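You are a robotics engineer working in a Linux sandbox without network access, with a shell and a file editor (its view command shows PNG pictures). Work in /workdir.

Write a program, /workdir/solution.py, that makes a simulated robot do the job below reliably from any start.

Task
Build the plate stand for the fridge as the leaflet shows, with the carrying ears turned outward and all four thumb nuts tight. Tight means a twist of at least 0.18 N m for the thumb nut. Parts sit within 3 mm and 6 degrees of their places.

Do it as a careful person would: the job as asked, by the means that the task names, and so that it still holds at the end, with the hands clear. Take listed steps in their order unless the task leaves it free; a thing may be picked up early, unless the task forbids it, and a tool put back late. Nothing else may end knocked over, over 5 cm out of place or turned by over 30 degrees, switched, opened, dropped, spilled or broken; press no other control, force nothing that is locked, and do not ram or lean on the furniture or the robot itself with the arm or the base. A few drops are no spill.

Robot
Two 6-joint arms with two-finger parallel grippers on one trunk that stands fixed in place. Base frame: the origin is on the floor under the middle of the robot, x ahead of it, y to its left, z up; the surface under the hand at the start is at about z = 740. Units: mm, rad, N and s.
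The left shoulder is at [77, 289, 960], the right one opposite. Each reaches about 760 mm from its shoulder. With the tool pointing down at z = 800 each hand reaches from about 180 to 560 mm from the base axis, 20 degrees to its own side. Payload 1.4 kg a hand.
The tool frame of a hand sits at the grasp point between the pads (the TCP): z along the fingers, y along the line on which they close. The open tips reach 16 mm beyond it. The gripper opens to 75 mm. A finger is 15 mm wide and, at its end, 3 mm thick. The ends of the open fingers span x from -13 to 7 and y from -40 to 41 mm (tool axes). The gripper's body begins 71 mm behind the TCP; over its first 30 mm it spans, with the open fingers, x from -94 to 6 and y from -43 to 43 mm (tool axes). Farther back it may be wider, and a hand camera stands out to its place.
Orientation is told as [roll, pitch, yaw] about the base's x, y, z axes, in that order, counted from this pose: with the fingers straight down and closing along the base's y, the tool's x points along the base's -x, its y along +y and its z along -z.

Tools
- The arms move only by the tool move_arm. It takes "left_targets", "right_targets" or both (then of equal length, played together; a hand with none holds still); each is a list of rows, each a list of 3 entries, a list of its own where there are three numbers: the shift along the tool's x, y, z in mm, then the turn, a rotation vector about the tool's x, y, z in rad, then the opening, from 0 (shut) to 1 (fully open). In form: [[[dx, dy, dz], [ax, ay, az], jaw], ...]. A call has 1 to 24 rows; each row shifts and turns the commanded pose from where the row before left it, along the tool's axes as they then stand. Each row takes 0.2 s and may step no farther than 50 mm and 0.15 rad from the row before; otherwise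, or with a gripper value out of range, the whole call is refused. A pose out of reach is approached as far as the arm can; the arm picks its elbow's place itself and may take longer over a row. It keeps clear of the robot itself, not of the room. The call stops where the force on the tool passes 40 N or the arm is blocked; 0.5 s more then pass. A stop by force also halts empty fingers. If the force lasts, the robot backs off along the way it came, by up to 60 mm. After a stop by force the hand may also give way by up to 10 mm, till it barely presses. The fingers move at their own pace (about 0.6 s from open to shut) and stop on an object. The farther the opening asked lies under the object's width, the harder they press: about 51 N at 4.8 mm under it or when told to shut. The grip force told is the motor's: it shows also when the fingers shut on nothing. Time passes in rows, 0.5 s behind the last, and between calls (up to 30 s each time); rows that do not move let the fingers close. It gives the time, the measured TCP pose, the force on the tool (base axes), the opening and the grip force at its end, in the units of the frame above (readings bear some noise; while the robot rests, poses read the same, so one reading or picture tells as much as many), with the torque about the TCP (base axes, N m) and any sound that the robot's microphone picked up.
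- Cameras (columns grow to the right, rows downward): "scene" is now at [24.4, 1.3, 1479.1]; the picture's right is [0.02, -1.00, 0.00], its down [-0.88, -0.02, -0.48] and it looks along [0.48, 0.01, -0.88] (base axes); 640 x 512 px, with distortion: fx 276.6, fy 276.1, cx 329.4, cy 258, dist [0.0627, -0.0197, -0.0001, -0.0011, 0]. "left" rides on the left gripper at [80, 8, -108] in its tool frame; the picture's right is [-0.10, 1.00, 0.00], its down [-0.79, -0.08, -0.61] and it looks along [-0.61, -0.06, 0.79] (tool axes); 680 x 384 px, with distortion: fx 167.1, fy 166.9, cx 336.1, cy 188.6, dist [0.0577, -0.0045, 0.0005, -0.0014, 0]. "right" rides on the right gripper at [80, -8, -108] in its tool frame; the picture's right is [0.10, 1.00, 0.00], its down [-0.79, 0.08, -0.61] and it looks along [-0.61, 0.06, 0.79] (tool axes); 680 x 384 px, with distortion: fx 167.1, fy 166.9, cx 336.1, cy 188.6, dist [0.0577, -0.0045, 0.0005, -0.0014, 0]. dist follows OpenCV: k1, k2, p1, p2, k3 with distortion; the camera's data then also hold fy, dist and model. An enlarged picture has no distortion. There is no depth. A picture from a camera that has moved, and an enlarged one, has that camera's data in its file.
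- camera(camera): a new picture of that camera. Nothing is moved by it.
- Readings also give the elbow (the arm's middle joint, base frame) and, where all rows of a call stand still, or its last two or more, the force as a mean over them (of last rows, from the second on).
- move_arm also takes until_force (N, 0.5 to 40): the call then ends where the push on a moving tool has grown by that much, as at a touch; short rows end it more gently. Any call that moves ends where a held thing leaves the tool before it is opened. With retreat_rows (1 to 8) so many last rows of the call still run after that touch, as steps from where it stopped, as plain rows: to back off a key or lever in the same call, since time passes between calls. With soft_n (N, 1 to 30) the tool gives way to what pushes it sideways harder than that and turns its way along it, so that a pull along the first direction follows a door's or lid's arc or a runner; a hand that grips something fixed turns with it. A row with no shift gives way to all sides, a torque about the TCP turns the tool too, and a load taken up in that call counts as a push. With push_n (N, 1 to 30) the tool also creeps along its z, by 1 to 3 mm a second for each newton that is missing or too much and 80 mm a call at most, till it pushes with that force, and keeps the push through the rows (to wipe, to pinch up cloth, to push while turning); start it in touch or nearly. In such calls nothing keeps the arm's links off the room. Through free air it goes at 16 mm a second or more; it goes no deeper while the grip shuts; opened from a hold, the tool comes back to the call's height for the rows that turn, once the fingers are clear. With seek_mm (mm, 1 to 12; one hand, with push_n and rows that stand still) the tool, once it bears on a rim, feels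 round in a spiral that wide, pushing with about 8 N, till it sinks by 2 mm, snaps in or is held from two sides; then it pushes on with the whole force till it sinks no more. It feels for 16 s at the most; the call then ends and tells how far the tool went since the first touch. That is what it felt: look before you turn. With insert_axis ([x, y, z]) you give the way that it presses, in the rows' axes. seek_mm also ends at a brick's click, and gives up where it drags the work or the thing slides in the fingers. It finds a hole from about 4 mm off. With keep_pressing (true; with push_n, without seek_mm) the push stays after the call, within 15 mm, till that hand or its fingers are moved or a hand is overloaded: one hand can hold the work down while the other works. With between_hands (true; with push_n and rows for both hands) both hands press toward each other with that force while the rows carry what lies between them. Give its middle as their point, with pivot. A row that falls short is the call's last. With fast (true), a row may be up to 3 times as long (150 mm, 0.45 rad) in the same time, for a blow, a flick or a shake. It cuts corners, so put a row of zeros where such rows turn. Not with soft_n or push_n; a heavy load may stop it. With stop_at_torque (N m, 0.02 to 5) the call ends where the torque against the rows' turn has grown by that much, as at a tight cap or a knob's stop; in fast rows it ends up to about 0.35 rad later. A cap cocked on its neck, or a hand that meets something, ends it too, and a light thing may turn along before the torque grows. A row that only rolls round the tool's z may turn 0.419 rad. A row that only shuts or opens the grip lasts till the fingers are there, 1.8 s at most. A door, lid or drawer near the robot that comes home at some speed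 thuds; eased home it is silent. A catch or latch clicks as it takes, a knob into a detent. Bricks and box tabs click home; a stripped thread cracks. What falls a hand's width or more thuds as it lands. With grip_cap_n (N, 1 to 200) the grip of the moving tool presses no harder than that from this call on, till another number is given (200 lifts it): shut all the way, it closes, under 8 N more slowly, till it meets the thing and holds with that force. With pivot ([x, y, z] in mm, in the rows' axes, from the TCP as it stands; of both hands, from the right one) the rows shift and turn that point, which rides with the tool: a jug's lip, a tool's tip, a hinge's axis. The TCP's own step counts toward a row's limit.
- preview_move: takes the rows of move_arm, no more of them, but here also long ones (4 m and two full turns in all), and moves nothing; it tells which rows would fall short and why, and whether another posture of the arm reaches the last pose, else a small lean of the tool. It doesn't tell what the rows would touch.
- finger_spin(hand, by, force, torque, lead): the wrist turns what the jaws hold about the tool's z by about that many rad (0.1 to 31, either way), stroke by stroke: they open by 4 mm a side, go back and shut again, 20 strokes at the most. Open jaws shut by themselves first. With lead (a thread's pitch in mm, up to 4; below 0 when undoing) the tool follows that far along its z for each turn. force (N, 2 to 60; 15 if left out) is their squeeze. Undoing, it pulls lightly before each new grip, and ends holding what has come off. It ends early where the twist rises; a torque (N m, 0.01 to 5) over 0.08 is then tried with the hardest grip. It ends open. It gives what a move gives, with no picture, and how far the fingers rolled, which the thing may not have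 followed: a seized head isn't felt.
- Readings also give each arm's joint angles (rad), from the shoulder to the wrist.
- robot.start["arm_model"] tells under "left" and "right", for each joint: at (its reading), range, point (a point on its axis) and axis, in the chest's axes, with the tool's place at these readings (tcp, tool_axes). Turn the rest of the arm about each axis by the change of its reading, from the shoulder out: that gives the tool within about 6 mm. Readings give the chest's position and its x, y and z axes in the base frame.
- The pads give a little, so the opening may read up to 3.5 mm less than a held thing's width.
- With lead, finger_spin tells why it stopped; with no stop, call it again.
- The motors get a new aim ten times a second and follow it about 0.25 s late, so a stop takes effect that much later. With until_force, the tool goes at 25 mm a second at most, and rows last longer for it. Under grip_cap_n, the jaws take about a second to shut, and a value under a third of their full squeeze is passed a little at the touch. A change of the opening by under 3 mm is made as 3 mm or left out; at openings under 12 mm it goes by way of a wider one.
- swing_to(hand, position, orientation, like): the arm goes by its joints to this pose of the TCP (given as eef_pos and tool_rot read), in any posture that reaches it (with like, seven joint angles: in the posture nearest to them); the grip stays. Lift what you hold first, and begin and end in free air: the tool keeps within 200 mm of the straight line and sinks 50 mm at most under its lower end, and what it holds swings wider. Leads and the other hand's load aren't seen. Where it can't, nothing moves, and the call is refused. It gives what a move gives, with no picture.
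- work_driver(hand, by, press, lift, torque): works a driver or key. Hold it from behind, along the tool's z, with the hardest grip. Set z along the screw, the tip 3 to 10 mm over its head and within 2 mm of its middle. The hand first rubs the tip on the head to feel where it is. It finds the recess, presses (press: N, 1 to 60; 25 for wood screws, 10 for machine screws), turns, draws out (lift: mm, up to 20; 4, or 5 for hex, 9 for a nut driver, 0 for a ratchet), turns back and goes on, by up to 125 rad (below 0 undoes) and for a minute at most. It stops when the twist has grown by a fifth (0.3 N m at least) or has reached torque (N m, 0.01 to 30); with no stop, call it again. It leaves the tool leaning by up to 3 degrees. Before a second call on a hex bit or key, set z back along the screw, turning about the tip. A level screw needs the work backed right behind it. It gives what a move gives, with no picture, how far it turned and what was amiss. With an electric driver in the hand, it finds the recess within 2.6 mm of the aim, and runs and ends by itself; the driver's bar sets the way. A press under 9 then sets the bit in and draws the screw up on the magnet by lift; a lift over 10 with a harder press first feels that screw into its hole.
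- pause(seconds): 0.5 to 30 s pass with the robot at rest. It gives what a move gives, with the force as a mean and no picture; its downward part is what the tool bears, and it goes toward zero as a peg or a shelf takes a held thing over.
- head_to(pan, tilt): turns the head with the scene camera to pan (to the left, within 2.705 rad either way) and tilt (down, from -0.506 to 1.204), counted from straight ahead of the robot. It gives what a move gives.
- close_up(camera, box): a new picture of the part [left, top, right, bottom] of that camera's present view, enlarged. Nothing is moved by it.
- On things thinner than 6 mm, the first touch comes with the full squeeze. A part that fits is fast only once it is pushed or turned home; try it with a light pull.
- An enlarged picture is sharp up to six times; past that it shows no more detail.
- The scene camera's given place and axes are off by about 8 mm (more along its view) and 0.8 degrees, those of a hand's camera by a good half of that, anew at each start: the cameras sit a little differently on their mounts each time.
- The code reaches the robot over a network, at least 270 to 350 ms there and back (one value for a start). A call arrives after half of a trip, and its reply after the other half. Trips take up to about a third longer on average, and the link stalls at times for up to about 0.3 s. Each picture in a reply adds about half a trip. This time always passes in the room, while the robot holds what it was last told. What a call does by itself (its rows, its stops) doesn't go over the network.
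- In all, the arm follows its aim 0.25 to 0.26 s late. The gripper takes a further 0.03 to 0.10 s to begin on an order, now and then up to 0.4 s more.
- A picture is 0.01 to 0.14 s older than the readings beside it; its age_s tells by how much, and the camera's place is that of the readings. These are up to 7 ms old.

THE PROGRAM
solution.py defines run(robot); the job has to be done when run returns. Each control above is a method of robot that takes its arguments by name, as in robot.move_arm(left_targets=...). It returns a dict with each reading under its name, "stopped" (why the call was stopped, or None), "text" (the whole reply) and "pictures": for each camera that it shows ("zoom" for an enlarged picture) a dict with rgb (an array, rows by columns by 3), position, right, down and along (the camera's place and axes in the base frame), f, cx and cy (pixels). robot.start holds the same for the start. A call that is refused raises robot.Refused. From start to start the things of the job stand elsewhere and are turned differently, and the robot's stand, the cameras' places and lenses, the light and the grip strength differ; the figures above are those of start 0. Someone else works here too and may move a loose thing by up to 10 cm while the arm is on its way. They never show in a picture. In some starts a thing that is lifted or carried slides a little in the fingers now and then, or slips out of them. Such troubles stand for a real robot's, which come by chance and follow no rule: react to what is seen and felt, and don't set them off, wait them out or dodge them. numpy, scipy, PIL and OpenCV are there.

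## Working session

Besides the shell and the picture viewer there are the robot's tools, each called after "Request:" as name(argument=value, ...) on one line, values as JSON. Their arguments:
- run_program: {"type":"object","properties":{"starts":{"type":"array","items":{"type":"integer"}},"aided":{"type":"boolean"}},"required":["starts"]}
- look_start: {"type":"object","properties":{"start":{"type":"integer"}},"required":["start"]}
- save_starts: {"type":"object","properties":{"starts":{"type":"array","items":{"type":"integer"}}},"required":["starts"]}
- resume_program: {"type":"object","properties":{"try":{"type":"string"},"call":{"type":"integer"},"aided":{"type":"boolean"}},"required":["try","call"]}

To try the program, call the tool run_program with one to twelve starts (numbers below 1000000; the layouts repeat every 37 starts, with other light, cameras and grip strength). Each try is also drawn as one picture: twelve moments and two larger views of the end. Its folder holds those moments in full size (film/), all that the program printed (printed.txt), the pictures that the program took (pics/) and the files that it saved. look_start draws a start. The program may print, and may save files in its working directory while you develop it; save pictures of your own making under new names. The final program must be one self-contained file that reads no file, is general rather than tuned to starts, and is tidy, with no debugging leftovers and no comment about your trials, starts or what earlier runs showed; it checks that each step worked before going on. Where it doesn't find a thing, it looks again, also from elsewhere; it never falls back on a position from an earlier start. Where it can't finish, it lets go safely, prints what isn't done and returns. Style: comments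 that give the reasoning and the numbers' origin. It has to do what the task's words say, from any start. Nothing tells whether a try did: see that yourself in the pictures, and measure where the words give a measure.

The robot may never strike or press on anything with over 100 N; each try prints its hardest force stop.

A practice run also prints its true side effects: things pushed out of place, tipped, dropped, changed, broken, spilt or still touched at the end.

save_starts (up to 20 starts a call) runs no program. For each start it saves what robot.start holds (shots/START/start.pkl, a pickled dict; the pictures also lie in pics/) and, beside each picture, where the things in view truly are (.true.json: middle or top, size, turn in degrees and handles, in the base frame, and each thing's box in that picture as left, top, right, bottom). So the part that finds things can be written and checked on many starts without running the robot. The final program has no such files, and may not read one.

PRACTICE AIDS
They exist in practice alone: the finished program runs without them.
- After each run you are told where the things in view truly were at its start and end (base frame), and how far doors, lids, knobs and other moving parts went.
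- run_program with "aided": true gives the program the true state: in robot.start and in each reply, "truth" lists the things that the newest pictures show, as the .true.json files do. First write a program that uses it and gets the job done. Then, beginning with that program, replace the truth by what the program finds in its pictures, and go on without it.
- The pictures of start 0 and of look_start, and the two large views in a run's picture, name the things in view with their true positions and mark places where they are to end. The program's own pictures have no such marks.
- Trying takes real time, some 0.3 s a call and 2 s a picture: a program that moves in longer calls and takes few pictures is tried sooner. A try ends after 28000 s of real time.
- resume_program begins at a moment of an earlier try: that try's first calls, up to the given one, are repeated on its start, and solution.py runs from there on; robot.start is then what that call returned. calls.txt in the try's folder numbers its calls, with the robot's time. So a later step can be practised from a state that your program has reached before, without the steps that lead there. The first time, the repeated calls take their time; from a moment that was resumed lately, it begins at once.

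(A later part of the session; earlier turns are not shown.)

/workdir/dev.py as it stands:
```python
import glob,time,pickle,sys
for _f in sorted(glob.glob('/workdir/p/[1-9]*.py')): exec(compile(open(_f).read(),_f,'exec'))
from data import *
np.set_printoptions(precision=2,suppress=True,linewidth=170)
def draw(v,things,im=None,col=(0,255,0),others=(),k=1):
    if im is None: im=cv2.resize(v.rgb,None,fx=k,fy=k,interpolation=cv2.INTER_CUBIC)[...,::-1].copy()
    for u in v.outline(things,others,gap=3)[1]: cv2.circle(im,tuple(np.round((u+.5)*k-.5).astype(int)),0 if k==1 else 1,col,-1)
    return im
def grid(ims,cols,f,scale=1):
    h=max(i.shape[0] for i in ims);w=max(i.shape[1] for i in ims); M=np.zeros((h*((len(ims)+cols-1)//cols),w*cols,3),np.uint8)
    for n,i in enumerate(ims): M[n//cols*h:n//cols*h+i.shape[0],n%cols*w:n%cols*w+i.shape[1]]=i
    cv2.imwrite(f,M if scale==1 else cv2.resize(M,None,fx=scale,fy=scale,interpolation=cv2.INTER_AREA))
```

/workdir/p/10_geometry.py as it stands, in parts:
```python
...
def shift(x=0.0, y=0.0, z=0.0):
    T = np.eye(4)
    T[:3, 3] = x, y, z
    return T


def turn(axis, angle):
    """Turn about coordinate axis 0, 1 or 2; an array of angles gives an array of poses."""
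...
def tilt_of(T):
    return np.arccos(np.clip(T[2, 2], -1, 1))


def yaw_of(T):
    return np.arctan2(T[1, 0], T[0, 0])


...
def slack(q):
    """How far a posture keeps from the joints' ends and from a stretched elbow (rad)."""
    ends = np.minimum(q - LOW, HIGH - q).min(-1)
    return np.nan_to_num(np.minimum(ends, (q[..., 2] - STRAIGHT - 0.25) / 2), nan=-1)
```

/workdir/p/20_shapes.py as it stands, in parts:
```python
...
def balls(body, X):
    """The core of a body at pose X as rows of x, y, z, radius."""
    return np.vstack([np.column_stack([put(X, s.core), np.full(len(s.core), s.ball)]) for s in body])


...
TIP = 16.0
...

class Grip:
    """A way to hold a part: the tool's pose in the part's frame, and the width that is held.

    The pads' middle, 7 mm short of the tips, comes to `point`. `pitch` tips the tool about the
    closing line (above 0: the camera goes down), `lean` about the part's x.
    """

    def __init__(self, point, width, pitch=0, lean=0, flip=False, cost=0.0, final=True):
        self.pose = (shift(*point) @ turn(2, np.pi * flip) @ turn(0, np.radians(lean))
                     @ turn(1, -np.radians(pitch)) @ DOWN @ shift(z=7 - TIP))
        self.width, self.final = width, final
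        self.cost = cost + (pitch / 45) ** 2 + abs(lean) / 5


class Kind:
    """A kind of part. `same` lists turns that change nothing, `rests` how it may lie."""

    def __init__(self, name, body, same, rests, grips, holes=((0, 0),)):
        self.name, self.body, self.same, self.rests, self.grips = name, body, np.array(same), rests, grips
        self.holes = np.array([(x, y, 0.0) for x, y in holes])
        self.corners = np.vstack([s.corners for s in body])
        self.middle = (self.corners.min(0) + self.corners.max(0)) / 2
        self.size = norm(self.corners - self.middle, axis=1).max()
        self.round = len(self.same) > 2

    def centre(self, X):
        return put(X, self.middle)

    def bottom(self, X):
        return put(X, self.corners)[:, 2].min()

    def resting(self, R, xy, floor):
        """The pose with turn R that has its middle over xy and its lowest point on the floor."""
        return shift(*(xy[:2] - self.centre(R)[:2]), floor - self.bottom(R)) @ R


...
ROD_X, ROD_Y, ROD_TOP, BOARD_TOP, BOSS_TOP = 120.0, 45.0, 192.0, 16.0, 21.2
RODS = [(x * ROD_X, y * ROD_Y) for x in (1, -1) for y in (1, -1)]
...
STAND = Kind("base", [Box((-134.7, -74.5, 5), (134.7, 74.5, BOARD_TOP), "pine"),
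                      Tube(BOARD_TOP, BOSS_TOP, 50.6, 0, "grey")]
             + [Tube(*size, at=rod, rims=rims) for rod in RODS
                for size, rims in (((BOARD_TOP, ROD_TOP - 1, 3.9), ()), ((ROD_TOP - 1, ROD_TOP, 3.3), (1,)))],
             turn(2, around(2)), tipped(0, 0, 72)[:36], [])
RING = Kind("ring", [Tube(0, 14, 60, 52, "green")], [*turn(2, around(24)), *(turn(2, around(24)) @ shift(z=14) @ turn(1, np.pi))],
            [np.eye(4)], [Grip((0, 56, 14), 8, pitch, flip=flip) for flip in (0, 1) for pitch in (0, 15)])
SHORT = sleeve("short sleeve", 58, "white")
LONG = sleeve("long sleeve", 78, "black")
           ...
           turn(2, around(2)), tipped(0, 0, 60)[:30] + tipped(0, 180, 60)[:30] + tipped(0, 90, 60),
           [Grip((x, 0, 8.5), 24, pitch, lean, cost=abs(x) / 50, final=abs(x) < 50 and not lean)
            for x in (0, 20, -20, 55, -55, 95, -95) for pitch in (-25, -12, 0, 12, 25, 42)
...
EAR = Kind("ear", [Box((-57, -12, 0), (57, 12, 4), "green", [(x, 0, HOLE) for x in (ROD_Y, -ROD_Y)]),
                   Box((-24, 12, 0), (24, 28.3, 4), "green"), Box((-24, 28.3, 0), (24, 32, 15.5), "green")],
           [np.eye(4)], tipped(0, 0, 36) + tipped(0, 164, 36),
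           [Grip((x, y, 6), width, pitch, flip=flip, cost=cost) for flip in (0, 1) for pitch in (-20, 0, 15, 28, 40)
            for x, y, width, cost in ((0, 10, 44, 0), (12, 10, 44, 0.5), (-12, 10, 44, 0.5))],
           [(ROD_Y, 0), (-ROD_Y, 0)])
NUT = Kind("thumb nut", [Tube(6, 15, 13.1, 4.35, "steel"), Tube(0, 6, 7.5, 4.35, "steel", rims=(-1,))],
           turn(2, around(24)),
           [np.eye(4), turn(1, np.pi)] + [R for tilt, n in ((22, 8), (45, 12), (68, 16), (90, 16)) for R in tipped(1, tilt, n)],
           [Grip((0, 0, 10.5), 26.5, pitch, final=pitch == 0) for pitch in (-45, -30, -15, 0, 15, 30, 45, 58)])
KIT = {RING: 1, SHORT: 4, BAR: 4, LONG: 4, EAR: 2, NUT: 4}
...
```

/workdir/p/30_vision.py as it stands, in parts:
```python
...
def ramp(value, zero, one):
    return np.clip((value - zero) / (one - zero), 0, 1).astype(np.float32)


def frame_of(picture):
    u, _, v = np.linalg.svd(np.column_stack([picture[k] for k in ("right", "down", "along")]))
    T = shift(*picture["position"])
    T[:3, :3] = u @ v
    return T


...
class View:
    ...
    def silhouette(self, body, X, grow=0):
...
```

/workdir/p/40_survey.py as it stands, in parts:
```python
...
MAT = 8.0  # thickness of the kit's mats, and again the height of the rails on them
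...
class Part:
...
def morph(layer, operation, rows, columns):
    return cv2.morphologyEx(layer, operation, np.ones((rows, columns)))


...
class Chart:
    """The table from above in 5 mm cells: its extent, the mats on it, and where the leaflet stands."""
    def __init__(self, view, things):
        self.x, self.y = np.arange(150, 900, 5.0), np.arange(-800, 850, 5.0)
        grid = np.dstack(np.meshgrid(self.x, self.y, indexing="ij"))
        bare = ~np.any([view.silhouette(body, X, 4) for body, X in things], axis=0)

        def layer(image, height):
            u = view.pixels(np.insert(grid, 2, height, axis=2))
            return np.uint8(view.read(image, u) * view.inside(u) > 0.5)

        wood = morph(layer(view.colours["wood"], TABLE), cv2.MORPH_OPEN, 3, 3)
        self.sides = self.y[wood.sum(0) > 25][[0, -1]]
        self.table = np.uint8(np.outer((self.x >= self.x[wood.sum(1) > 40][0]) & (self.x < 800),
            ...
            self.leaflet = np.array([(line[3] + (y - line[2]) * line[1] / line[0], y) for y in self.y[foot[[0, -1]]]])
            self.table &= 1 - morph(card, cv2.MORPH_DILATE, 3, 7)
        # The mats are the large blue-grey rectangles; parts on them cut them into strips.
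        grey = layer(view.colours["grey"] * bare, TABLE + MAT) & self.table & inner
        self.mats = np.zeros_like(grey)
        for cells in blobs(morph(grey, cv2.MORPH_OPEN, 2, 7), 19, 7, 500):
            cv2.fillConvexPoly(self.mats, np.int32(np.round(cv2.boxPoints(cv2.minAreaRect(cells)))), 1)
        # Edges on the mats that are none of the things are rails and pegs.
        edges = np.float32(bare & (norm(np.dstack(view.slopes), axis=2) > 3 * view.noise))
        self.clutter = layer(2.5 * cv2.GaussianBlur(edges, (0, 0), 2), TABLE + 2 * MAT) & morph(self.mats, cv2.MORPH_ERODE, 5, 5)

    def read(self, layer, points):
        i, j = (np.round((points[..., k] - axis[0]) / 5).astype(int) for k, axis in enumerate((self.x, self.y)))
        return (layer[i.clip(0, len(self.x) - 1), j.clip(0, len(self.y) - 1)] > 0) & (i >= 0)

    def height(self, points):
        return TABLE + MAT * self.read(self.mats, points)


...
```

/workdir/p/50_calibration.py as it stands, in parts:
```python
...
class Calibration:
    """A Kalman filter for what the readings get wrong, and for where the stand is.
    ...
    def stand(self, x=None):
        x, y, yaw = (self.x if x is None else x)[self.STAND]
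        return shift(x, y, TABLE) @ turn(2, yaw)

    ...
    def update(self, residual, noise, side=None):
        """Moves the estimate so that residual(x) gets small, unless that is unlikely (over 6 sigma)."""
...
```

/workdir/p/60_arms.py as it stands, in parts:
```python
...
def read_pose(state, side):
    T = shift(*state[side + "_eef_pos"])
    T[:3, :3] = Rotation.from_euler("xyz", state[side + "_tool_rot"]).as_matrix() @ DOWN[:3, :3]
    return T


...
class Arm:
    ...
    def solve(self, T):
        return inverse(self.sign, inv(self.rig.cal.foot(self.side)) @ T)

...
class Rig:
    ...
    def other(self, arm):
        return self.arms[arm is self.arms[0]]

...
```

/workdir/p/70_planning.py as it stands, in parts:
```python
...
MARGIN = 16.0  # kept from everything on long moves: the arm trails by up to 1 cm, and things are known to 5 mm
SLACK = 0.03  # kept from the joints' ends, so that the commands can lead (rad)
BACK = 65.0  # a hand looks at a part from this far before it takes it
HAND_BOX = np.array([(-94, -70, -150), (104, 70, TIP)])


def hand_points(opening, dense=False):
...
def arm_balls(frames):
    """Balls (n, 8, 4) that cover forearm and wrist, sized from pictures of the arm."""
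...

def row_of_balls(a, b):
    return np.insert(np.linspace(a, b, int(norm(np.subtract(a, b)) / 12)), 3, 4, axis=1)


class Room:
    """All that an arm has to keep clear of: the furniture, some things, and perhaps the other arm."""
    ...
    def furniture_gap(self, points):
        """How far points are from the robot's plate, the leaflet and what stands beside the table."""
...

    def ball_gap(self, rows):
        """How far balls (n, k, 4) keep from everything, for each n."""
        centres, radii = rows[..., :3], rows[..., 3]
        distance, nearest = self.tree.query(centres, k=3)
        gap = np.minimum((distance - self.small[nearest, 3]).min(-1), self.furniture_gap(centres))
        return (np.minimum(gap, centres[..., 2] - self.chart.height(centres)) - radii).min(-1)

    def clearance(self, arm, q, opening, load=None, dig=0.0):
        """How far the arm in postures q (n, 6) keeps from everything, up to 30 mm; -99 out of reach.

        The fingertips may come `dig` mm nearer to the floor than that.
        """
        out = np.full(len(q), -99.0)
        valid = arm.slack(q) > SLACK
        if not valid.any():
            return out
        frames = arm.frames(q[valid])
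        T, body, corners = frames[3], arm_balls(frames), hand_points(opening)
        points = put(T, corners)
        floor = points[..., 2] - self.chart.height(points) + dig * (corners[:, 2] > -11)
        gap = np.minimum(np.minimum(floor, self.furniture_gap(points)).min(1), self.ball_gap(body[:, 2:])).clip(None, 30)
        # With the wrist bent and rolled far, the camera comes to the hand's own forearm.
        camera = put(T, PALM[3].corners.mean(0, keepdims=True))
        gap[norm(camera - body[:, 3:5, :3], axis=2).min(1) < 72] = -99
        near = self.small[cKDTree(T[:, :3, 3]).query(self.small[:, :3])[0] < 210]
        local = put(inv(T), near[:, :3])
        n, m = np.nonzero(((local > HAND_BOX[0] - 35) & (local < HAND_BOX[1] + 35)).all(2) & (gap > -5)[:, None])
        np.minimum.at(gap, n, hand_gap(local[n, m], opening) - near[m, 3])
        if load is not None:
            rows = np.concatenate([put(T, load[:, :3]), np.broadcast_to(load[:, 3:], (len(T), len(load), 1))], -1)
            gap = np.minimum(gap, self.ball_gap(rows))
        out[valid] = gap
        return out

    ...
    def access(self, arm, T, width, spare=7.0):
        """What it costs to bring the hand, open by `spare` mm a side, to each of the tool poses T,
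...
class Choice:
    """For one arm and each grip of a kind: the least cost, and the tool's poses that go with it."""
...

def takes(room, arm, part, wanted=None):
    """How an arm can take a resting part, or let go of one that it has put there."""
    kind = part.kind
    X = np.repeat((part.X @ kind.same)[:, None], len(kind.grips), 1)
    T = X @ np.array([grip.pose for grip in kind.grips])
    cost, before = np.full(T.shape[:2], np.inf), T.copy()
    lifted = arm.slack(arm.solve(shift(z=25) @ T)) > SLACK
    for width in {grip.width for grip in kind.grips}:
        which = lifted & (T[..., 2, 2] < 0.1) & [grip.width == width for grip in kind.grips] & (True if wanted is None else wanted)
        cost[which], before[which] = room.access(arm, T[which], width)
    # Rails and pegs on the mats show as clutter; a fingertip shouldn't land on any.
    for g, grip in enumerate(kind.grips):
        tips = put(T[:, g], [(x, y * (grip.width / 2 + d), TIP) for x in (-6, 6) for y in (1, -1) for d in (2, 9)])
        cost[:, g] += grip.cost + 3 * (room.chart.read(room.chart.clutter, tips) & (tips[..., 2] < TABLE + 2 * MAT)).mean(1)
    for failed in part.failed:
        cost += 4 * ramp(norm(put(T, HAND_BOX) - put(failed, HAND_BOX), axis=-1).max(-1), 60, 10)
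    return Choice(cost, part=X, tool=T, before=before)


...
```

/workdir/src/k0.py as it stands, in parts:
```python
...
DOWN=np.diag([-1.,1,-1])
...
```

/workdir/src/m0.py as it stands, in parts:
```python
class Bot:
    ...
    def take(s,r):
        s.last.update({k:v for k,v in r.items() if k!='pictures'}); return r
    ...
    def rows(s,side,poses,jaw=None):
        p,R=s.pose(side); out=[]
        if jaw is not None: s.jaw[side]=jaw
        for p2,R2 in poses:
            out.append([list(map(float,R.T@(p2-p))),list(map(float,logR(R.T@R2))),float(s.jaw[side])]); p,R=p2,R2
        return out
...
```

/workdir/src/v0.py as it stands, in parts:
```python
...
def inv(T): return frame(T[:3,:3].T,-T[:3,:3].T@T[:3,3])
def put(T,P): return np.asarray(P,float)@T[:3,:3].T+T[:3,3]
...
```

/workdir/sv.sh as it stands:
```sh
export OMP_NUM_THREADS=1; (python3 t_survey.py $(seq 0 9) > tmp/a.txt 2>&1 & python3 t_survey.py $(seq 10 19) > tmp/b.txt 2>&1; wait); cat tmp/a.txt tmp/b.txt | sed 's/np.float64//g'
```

View /workdir/tmp/m.png

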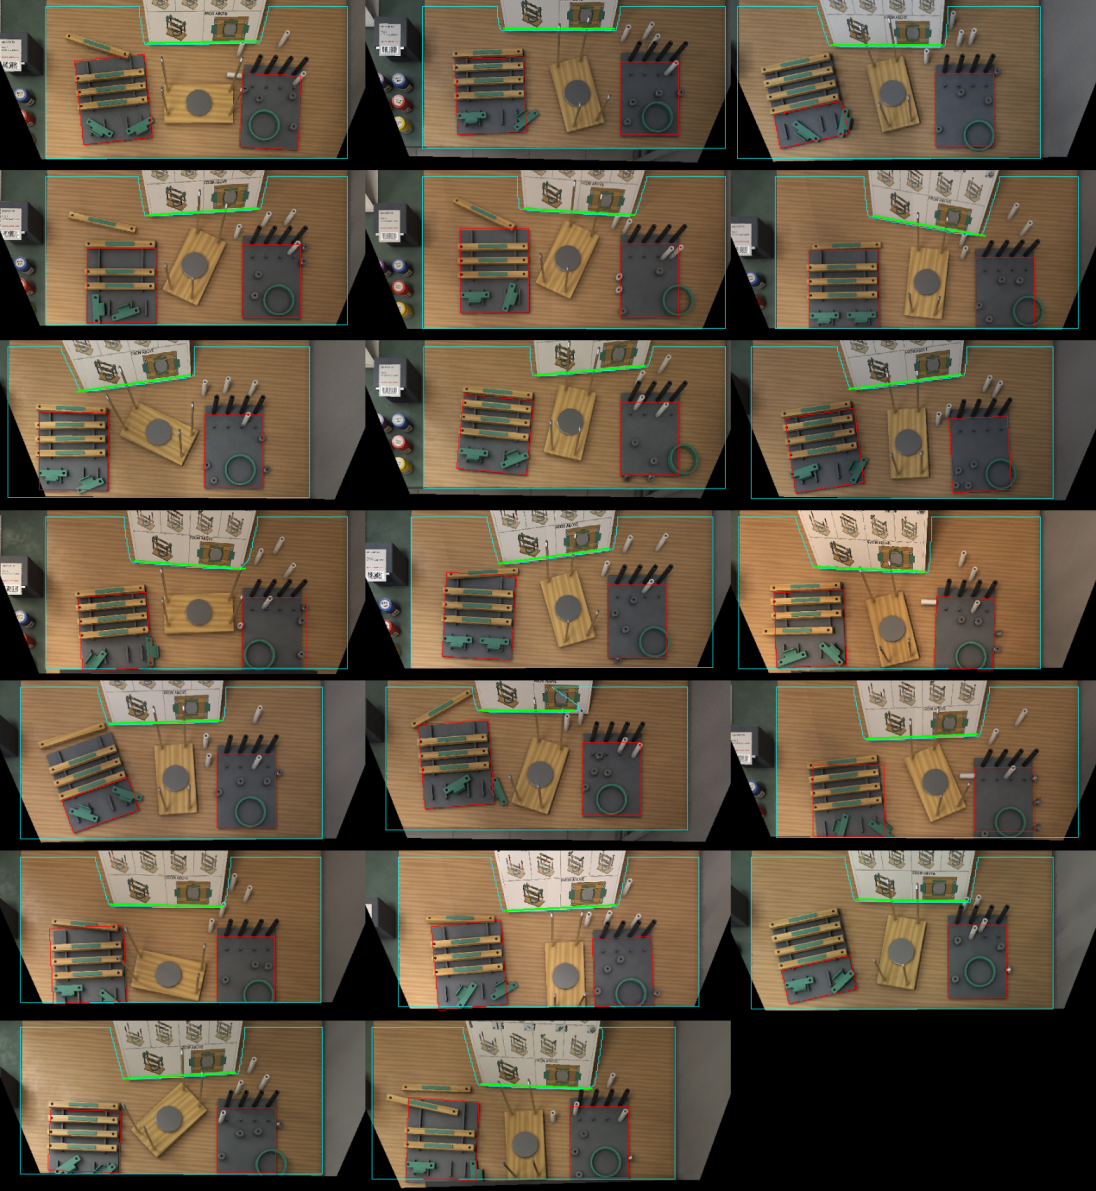

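```bash
cd /workdir; python3 - <<'E'
s=open('p/40_survey.py').read()
s=s.replace("bare = ~np.any([view.silhouette(body, X, 4) for body, X in things], axis=0)","bare = np.uint8(~np.any([view.silhouette(body, X) for body, X in things], axis=0))")
s=s.replace("edges = np.float32(bare & (norm(","edges = np.float32(morph(bare, cv2.MORPH_ERODE, 9, 9) & (norm(")
open('p/40_survey.py','w').write(s)

s=open('p/20_shapes.py').read()
a=s.index('class Grip:'); b=s.index('class Kind:')
s=s[:a]+'''class Grip:
    """A way to hold a part: the tool's pose in the part's frame, and the width that is held.

    The pads' middle, 7 mm short of the tips, comes to `point`. `pitch` tips the tool about the
    closing line (above 0: the camera goes down), `lean` about the part's x; the jaws take the
    lean out again as they shut, so `held` is the tool's pose from then on. Only a `final` grip
    can put the part in its place.
    """

    def __init__(self, point, width, pitch=0, lean=0, flip=False, cost=0.0, final=True):
        self.pose, self.held = (shift(*point) @ turn(2, np.pi * flip) @ turn(0, np.radians(a))
                                @ turn(1, -np.radians(pitch)) @ DOWN @ shift(z=7 - TIP) for a in (lean, 0))
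        self.width, self.final = width, final
        self.cost = cost + (pitch / 45) ** 2 + abs(lean) / 5

    def as_held(self, hold):
        """This grip as it has turned out."""
        grip = Grip((0, 0, 0), self.width, final=self.final)
        grip.pose = grip.held = hold
        return grip


'''+s[b:]
s=s.replace("final=abs(x) < 50 and not lean)","final=abs(x) < 60)")
open('p/20_shapes.py','w').write(s)

s=open('p/70_planning.py').read()
a=s.index('    def ball_gap(self, rows):'); b=s.index('    def clearance(self')
s=s[:a]+'''    def ball_gap(self, rows, floor=True):
        """How far balls (n, k, 4) keep from everything, for each n."""
        centres, radii = rows[..., :3], rows[..., 3]
        distance, nearest = self.tree.query(centres, k=3)
        gap = np.minimum((distance - self.small[nearest, 3]).min(-1), self.furniture_gap(centres))
        if floor:
            gap = np.minimum(gap, centres[..., 2] - self.chart.height(centres))
        return (gap - radii).min(-1)

'''+s[b:]
s=s.replace('''            rows = np.concatenate([put(T, load[:, :3]), np.broadcast_to(load[:, 3:], (len(T), len(load), 1))], -1)
            gap = np.minimum(gap, self.ball_gap(rows))
''','''            gap = np.minimum(gap, self.ball_gap(put_balls(T, load)))
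''')
s=s.replace('''def row_of_balls(a, b):''','''def put_balls(T, rows):
    return np.concatenate([put(T, rows[:, :3]), np.broadcast_to(rows[:, 3:], (*T.shape[:-2], len(rows), 1))], -1)


def arms_gap(arms, postures):
    """How far the two arms keep from each other, in postures whose arrays broadcast."""
    a, b = (np.concatenate([arm_balls(frames), put_balls(frames[3], HAND_BALLS)], -2)
            for frames in (arm.frames(q) for arm, q in zip(arms, postures)))
    a, b = a[..., :, None, :], b[..., None, :, :]
    return (norm(a[..., :3] - b[..., :3], axis=-1) - a[..., 3] - b[..., 3]).min((-1, -2))


def row_of_balls(a, b):''')
s=s.replace('''HAND_BOX = np.array([(-94, -70, -150), (104, 70, TIP)])
''','''HAND_BOX = np.array([(-94, -70, -150), (104, 70, TIP)])
HAND_BALLS = np.array([(-5, 0, -5, 25), (-25, 0, -45, 42), (-44, 0, -90, 62), (35, 0, -118, 25), (88, 0, -118, 32)])
''')
a=s.index('def takes(')
s=s[:a]+'''def takes(room, arm, part, grips, letting_go=False):
    """How an arm can take a resting part by each of the grips, or let go of one that it has put there."""
    X = np.repeat((part.X @ part.kind.same)[:, None], len(grips), 1)
    T = X @ np.array([grip.held if letting_go else grip.pose for grip in grips])
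    cost, before = np.full(T.shape[:2], np.inf), T.copy()
    lifted = arm.slack(arm.solve(shift(z=LIFT) @ T)) > SLACK
    for width in {grip.width for grip in grips}:
        which = lifted & (T[..., 2, 2] < 0.1) & [grip.width == width for grip in grips]
        cost[which], before[which] = room.access(arm, T[which], width)
    # Rails and pegs on the mats show as clutter; a fingertip shouldn't land on any.
    for g, grip in enumerate(grips):
        tips = put(T[:, g], [(x, y * (grip.width / 2 + d), TIP) for x in (-6, 6) for y in (1, -1) for d in (2, 9)])
        cost[:, g] += 3 * (room.chart.read(room.chart.clutter, tips) & (tips[..., 2] < TABLE + 2 * MAT)).mean(1)
        cost[:, g] += grip.cost * (not letting_go)
    for failed in part.failed:
        cost += 4 * ramp(norm(put(T, HAND_BOX) - put(failed, HAND_BOX), axis=-1).max(-1), 60, 10)
    return Choice(cost, part=X, tool=T, before=before)


def fits(room, arm, kind, stand, place, grips):
    """How an arm can bring a part to its place in the stand. `room` has the stand in it.

    Besides the poses it tells how high over its place the part is clear of all, and from what
    height it has to slide down the rod by itself because the hand can go no lower.
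    """
    upright = kind.same[kind.same[:, 2, 2] > 0]
    X = np.repeat((stand @ place @ upright)[:, None], len(grips), 1)
    T = X @ np.array([grip.held for grip in grips])
    cost, before, (clear, drop) = np.full(T.shape[:2], np.inf), T.copy(), np.zeros((2, *T.shape[:2]))
    top = ROD_TOP - place[2, 3]
    lifts = np.r_[np.arange(0, top, 12), top + 10, top + MARGIN + 6]
    for g, grip in enumerate(grips):
        twin = next(k for k, other in enumerate(grips) if other.width == grip.width and (other.held == grip.held).all())
        if twin < g:
            for table in (cost, T, before, clear, drop):
                table[:, g] = table[:, twin]
        if twin < g or not grip.final:
            continue
        q = arm.solve(np.array([shift(z=lift) for lift in lifts])[:, None] @ T[:, g])
        reach = arm.slack(q)
        turns = np.flatnonzero(reach[len(lifts) // 2 if kind is RING else -2] > SLACK)
        if kind is NUT:  # the wrist has to roll a quarter turn on from there
            rolled = [arm.slack(arm.solve(T[turns, g] @ turn(2, roll))) for roll in (0.5, 1.0, 1.6)]
            turns = turns[np.min(rolled, axis=0) > SLACK]
        if not len(turns):
            continue
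        gaps = room.clearance(arm, q[:, turns].reshape(-1, 6), grip.width + 8).reshape(len(lifts), -1)
        for k, s in enumerate(turns):
            free = np.flatnonzero(gaps[:, k] > -99)
            high = free[-1] if len(free) else 0
            blocked = np.flatnonzero(gaps[:high + 1, k] < (0.5 if kind in (RING, NUT, EAR) else 3))
            low = blocked[-1] + 1 if len(blocked) else 0
            # Only a sleeve may slide, once it is well on its rod, and less far than would make it thud.
            if low == 0 or (kind in (SHORT, LONG) and low <= high and lifts[low] <= min(top - 25, 75)):
                clear[s, g], drop[s, g] = lifts[high], lifts[low]
                cost[s, g] = (lifts[low] / 40) ** 2 + 2 * ramp(reach[low:high + 1, s].min(), 0.25, 0) ** 2 \\
                    + (max(8 - gaps[low + 1:high + 1, k].min(initial=8), 0) / 3) ** 2
        possible = np.flatnonzero(np.isfinite(cost[:, g]))
        T[possible, g, 2, 3] += drop[possible, g]
        leave, before[possible, g] = room.access(arm, T[possible, g], grip.width, spare=4)
        cost[possible, g] += 0.3 * leave
    return Choice(cost, part=X, tool=T, before=before, clear=clear, drop=drop)


def on_level_ground(chart, points):
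    """For rows of points: 0 if all lie on the bare table, MAT if all on a clear piece of mat, else NaN."""
    table = morph(chart.table & (1 - chart.mats), cv2.MORPH_ERODE, 5, 5)
    mat = morph(chart.mats & (1 - chart.clutter), cv2.MORPH_ERODE, 7, 7)
    return np.where(chart.read(table, points).all(-1), 0, np.where(chart.read(mat, points).all(-1), MAT, np.nan))


def spots(room, kind, count):
    """Roomy, level places where a part can be put down the right way up, well spread over the table."""
    yaws = around(1) if kind.round else around(12)[:12 // len(kind.same)]
    X = np.array([shift(x, y, TABLE) @ turn(2, yaw) for x in range(220, 560, 20) for y in range(-480, 500, 20) for yaw in yaws])
    core = balls(kind.body, np.eye(4))
    X[:, 2, 3] += on_level_ground(room.chart, put(X, np.vstack([core[:, :3], kind.corners[::3]])))
    X = X[np.isfinite(X[:, 2, 3])]
    gap = room.ball_gap(put_balls(X, core), floor=False)
    X, gap = X[gap > 20], gap[gap > 20]
    # Near the middle both arms reach it.
    appeal, out = np.minimum(gap, 70) - 0.15 * norm(X[:, :2, 3] - (380, 0), axis=1), []
    while len(out) < count and (appeal > -np.inf).any():
        out.append(Part(kind, X[appeal.argmax()]))
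        apart = norm(put(X, kind.holes) - put(out[-1].X, kind.holes), axis=-1).max(-1)
        appeal = np.where(apart < 50, -np.inf, appeal - 30 * ramp(apart, 200, 50))
    return out


class Onward:
    """What it costs to bring a part from a hand to any of its open places, for each arm and grip."""

    STOP = 3.0  # for putting it down and taking it anew
    EASY = 4.0  # a way that costs less than this is taken without looking further

    def __init__(self, room, arms, kind, stand, places):
        self.room, self.arms, self.kind, self.stops = room, arms, kind, None
        self.cost = {arm: np.min([fits(room, arm, kind, stand, place, kind.grips).cost for place in places], axis=0) for arm in arms}

    def allow_stops(self, more):
        """Lets it be put down on the way, twice at most; `stops` gets the places with the cost from there."""
        if self.stops is None:
            places = more + spots(self.room, self.kind, 10)
            down, up = ([{arm: takes(self.room, arm, place, self.kind.grips, letting_go).cost for arm in self.arms}
                         for place in places] for letting_go in (True, False))
            for _ in range(2):
                rest = [self.STOP + min((take[arm] + self.cost[arm]).min() for arm in self.arms) for take in up]
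                self.cost = {arm: np.min([cost, *(d[arm] + r for d, r in zip(down, rest))], axis=0) for arm, cost in self.cost.items()}
            self.stops = [(place, r) for place, r in zip(places, rest) if np.isfinite(r)]


def viewpoints(room, arm, target, distance):
    """Free postures from which a hand's camera has the target 17 degrees off the fingers' way,
    which is clear of them, and the tool's poses in these."""
    eye = arm.rig.cal.mounts[arm.side][:3, 3] + distance * np.array([-np.sin(0.3), 0, np.cos(0.3)])
    T = shift(*target) @ np.array([turn(2, yaw) @ turn(1, -pitch) @ turn(2, roll) @ DOWN @ shift(*-eye)
                                   for yaw in around(18) for pitch in (0, 0.3, 0.6, 0.9) for roll in (0, 0.8, -0.8)])
    q = arm.solve(T)
    free = (arm.slack(q) > 0.15) & (room.clearance(arm, q, FULL) > MARGIN + 10)
    return q[free], T[free]


def farthest_rod(X):
    """How far the rod that is hardest to reach is from the nearer shoulder's axis, for stands at X."""
    rods = put(X, [(*rod, 0) for rod in RODS])
    return np.hypot(rods[..., 0] - 60, 300 - abs(rods[..., 1])).max(-1)


# With the fingers straight down, as a nut needs them, a hand gets this far at the rods' tops.
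NUT_REACH = 405.0


def stand_goals(chart, parts, here):
    """Better places for the stand, on the bare table: the best first, each with the parts in its way."""
    X = np.array([shift(x, y, TABLE) @ turn(2, yaw_of(here) + yaw) for x in range(280, 440, 10)
                  for y in range(-140, 150, 10) for yaw in np.radians(np.arange(-100, 101, 10))])
    rim = np.array([(x, y, 0) for x in np.linspace(-135, 135, 10) for y in np.linspace(-75, 75, 6)])
    X = X[(on_level_ground(chart, put(X, rim)) == 0) & (farthest_rod(X) < farthest_rod(here) - 15)]
    gaps = np.full((len(X), len(parts) + 1), 99.0)
    for k, part in enumerate(parts):
        core = balls(*part.thing)
        gaps[:, k] = (norm(np.maximum(abs(put(inv(X), core[:, :3])[..., :2]) - (135, 75), 0), axis=-1) - core[:, 3]).min(1)
    far, near = farthest_rod(X), put(X, [(*rod, 0) for rod in RODS])[..., 0].min(1)
    cost = (np.maximum(far - 360, 0) / 40) ** 2 + 10 * (far > NUT_REACH) + (np.maximum(260 - near, 0) / 20) ** 2 \\
        + (ramp(gaps, 60, 8) ** 2 + 4 * (gaps < 8)).sum(1)
    while np.isfinite(cost).any():
        best = cost.argmin()
        yield X[best], [part for part, gap in zip(parts, gaps[best]) if gap < 8]
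        cost[norm(put(X, rim[[0, -1]]) - put(X[best], rim[[0, -1]]), axis=-1).max(-1) < 35] = np.inf


def carried(here, goal, lift, shares):
    """The stand's poses, lifted, on the way to the goal."""
    yaw = yaw_of(inv(here) @ goal)
    return np.array([shift(*(s * (goal - here)[:3, 3] + lift * UP)) @ here @ turn(2, s * yaw) for s in shares])


def carry_plan(chart, loose, group, arms, here, goal):
    """How both hands, on two rods that lie diagonally, carry the stand `group` to the goal: the lift,
    and for each arm its tool's poses in the stand's frame (holding, before, after). None if they can't."""
    room, core = Room(chart, loose), np.vstack([balls(body, Y) for body, Y in group])
    # Low over the table, else over the flat parts, else over the standing sleeves.
    lift = next((h for h in (12, 40, 100) if room.ball_gap(put_balls(carried(here, goal, h, np.linspace(0, 1, 19)), core)).min() > 9), None)
    if lift is None:
        return None
    way = np.array([here, *carried(here, goal, lift, np.linspace(0, 1, 7)), goal])
    rooms = [Room(chart, loose + [(body, X @ Y) for body, Y in group]) for X in (here, goal)]
    filled = max(put(Y, body[0].corners)[:, 2].max() for body, Y in group)
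    grips = [(turn(2, yaw) @ Grip((0, 0, z), 8, pitch).pose, (pitch / 60) ** 2 + z / 100) for yaw in around(24)
             for z in (ROD_TOP - 45, ROD_TOP - 9) if z > filled + 6 for pitch in (0, 20, 35, 50, 65)]

    def best_holds(arm, rod):
        G, cost = shift(*rod) @ np.array([G for G, _ in grips]), np.array([c for _, c in grips])
        q = arm.solve(way[:, None] @ G)
        reach = arm.slack(q).min(0)
        cost = cost + 3 * ramp(reach, 0.3, 0) ** 2
        keep = [k for k in cost.argsort() if reach[k] > 0.08][:40]
        G, cost, q = G[keep], cost[keep], q[:, keep]
        cost[room.clearance(arm, q.reshape(-1, 6), 8).reshape(q.shape[:2]).min(0) < MARGIN] = np.inf
        (start, before), (end, after) = (r.access(arm, X @ G, 8) for r, X in zip(rooms, (here, goal)))
        cost += 0.3 * (start + end)
        keep = np.isfinite(cost)
        poses = np.stack([G, inv(here) @ before, inv(goal) @ after], 1)
        return cost[keep], np.concatenate([q, arm.solve(np.array([before, after]))])[:, keep], poses[keep]

    best = np.inf, None
    for rod, opposite in zip(RODS, RODS[::-1]):
        (cost_a, qa, poses_a), (cost_b, qb, poses_b) = best_holds(arms[0], rod), best_holds(arms[1], opposite)
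        if len(cost_a) and len(cost_b):
            # All along the way, and while either hand comes or goes with the other one holding on.
            last = len(way) - 1
            pairs = [(k, k) for k in range(len(way))] + [(0, -2), (-2, 0), (last, -1), (-1, last)]
            gap = np.min([arms_gap(arms, (qa[i, :, None], qb[j, None])) for i, j in pairs], axis=0)
            cost = np.where(gap > 25, cost_a[:, None] + cost_b + 2 * ramp(gap, 70, 25), np.inf)
            i, j = np.unravel_index(cost.argmin(), cost.shape)
            if cost[i, j] < best[0]:
                best = cost[i, j], (lift, dict(zip(arms, (poses_a[i], poses_b[j]))))
    return best[1]


'''
s=s.replace("HAND_BOX = np.array","LIFT = 25.0  # a part goes straight up this far, off its peg or rails, before it is carried\nHAND_BOX = np.array",1)
open('p/70_planning.py','w').write(s)
E
cat > t_plan.py <<'E'
exec(open('/workdir/dev.py').read())
K={k.name:k for k in KIT}
class FakeRig:
    def __init__(s):
        st=pickle.load(open('shots/0/start.pkl','rb')); s.state=dict(st)
        s.cal=Calibration({side: inv(read_pose(st, side)) @ frame_of(st['pictures'][side]) for side in SIDES}, None)
        s.arms=[Arm(s,side) for side in SIDES]
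def load(s):
    B,parts,ch=pickle.load(open(f'tmp/sv{s}.pkl','rb')); chart=Chart.__new__(Chart); chart.__dict__.update(ch)
    return B,[Part(K[n],X,g) for n,X,g in parts],chart
if __name__=='__main__':
  rig=FakeRig(); arms=rig.arms
  for s in map(int,sys.argv[1:]):
    B,parts,chart=load(s); t0=time.time(); txt=f'{s} far {farthest_rod(B):.0f}'
    for stage in range(3):
        if farthest_rod(B)<NUT_REACH: break
        for n,(goal,blk) in zip(range(25),stand_goals(chart,parts,B)):
            plan=carry_plan(chart,[p.thing for p in parts if p not in blk],[(STAND.body,np.eye(4))],arms,B,goal)
            if plan: break
        else: txt+=' NO PLAN'; break
        txt+=f' -> #{n} {goal[:2,3]} yaw {np.degrees(yaw_of(goal))%180:.0f} turn {np.degrees(yaw_of(inv(B)@goal)):.0f} far {farthest_rod(goal):.0f} lift {plan[0]} blk {[p.kind.name for p in blk]} pitch {[int(np.degrees(tilt_of(p[0]@DOWN))) for p in plan[1].values()]}'
        B=goal; parts=[p for p in parts if p not in blk]
    print(txt,'t %.1f'%(time.time()-t0),flush=True)
    pickle.dump(B,open(f'tmp/goal{s}.pkl','wb'))
E
sh sv.sh >/dev/null; export OMP_NUM_THREADS=1; python3 t_plan.py $(seq 0 19)
```

```text
0 far 449 -> #0 [300. -50.] yaw 90 turn 0 far 366 lift 12 blk [] pitch [0, 0] t 1.4
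1 far 566 -> #0 [330. -90.] yaw 95 turn -100 far 405 lift 40 blk [] pitch [35, 50] t 0.8
2 far 553 -> #0 [310.  90.] yaw 84 turn 70 far 388 lift 12 blk [] pitch [19, 19] t 1.0
3 far 571 -> #0 [310. -60.] yaw 95 turn -60 far 370 lift 12 blk [] pitch [0, 19] t 1.1
4 far 581 -> #0 [310. -60.] yaw 95 turn -60 far 370 lift 12 blk [] pitch [0, 35] t 1.1
5 far 526 -> #0 [320. -30.] yaw 94 turn -80 far 362 lift 12 blk [] pitch [0, 19] t 1.2
6 far 491 -> #0 [350. 110.] yaw 64 turn 0 far 396 lift 12 blk [] pitch [0, 19] t 1.1
7 far 612 -> #0 [360. -80.] yaw 107 turn -60 far 398 lift 12 blk [] pitch [19, 35] t 1.0
8 far 556 -> #0 [320.  40.] yaw 83 turn -100 far 361 lift 100 blk [] pitch [35, 65] t 0.7
9 far 447 -> #0 [310. -30.] yaw 92 turn 0 far 358 lift 12 blk [] pitch [19, 0] t 1.4
10 far 547 -> #0 [320. -40.] yaw 96 turn -100 far 363 lift 12 blk [] pitch [35, 35] t 0.9
11 far 463 -> #0 [310.  90.] yaw 84 turn 70 far 388 lift 12 blk [] pitch [19, 19] t 1.2
12 far 567 -> #0 [310.  40.] yaw 94 turn -90 far 377 lift 100 blk ['ear'] pitch [19, 50] t 0.7
13 far 563 -> #0 [340.  40.] yaw 92 turn -70 far 397 lift 40 blk [] pitch [0, 35] t 1.0
14 far 538 -> #0 [310. -60.] yaw 93 turn 70 far 374 lift 12 blk [] pitch [35, 0] t 1.1
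15 far 379 t 0.0
16 far 478 -> #0 [360.   0.] yaw 92 turn 90 far 394 lift 40 blk [] pitch [19, 19] t 1.2
17 far 550 -> #0 [320.  60.] yaw 80 turn -90 far 368 lift 12 blk [] pitch [0, 35] t 1.0
18 far 555 -> #0 [320.  60.] yaw 83 turn -50 far 374 lift 12 blk [] pitch [0, 19] t 1.2
19 far 448 -> #0 [330. 100.] yaw 73 turn 70 far 389 lift 12 blk [] pitch [19, 19] t 1.1
```

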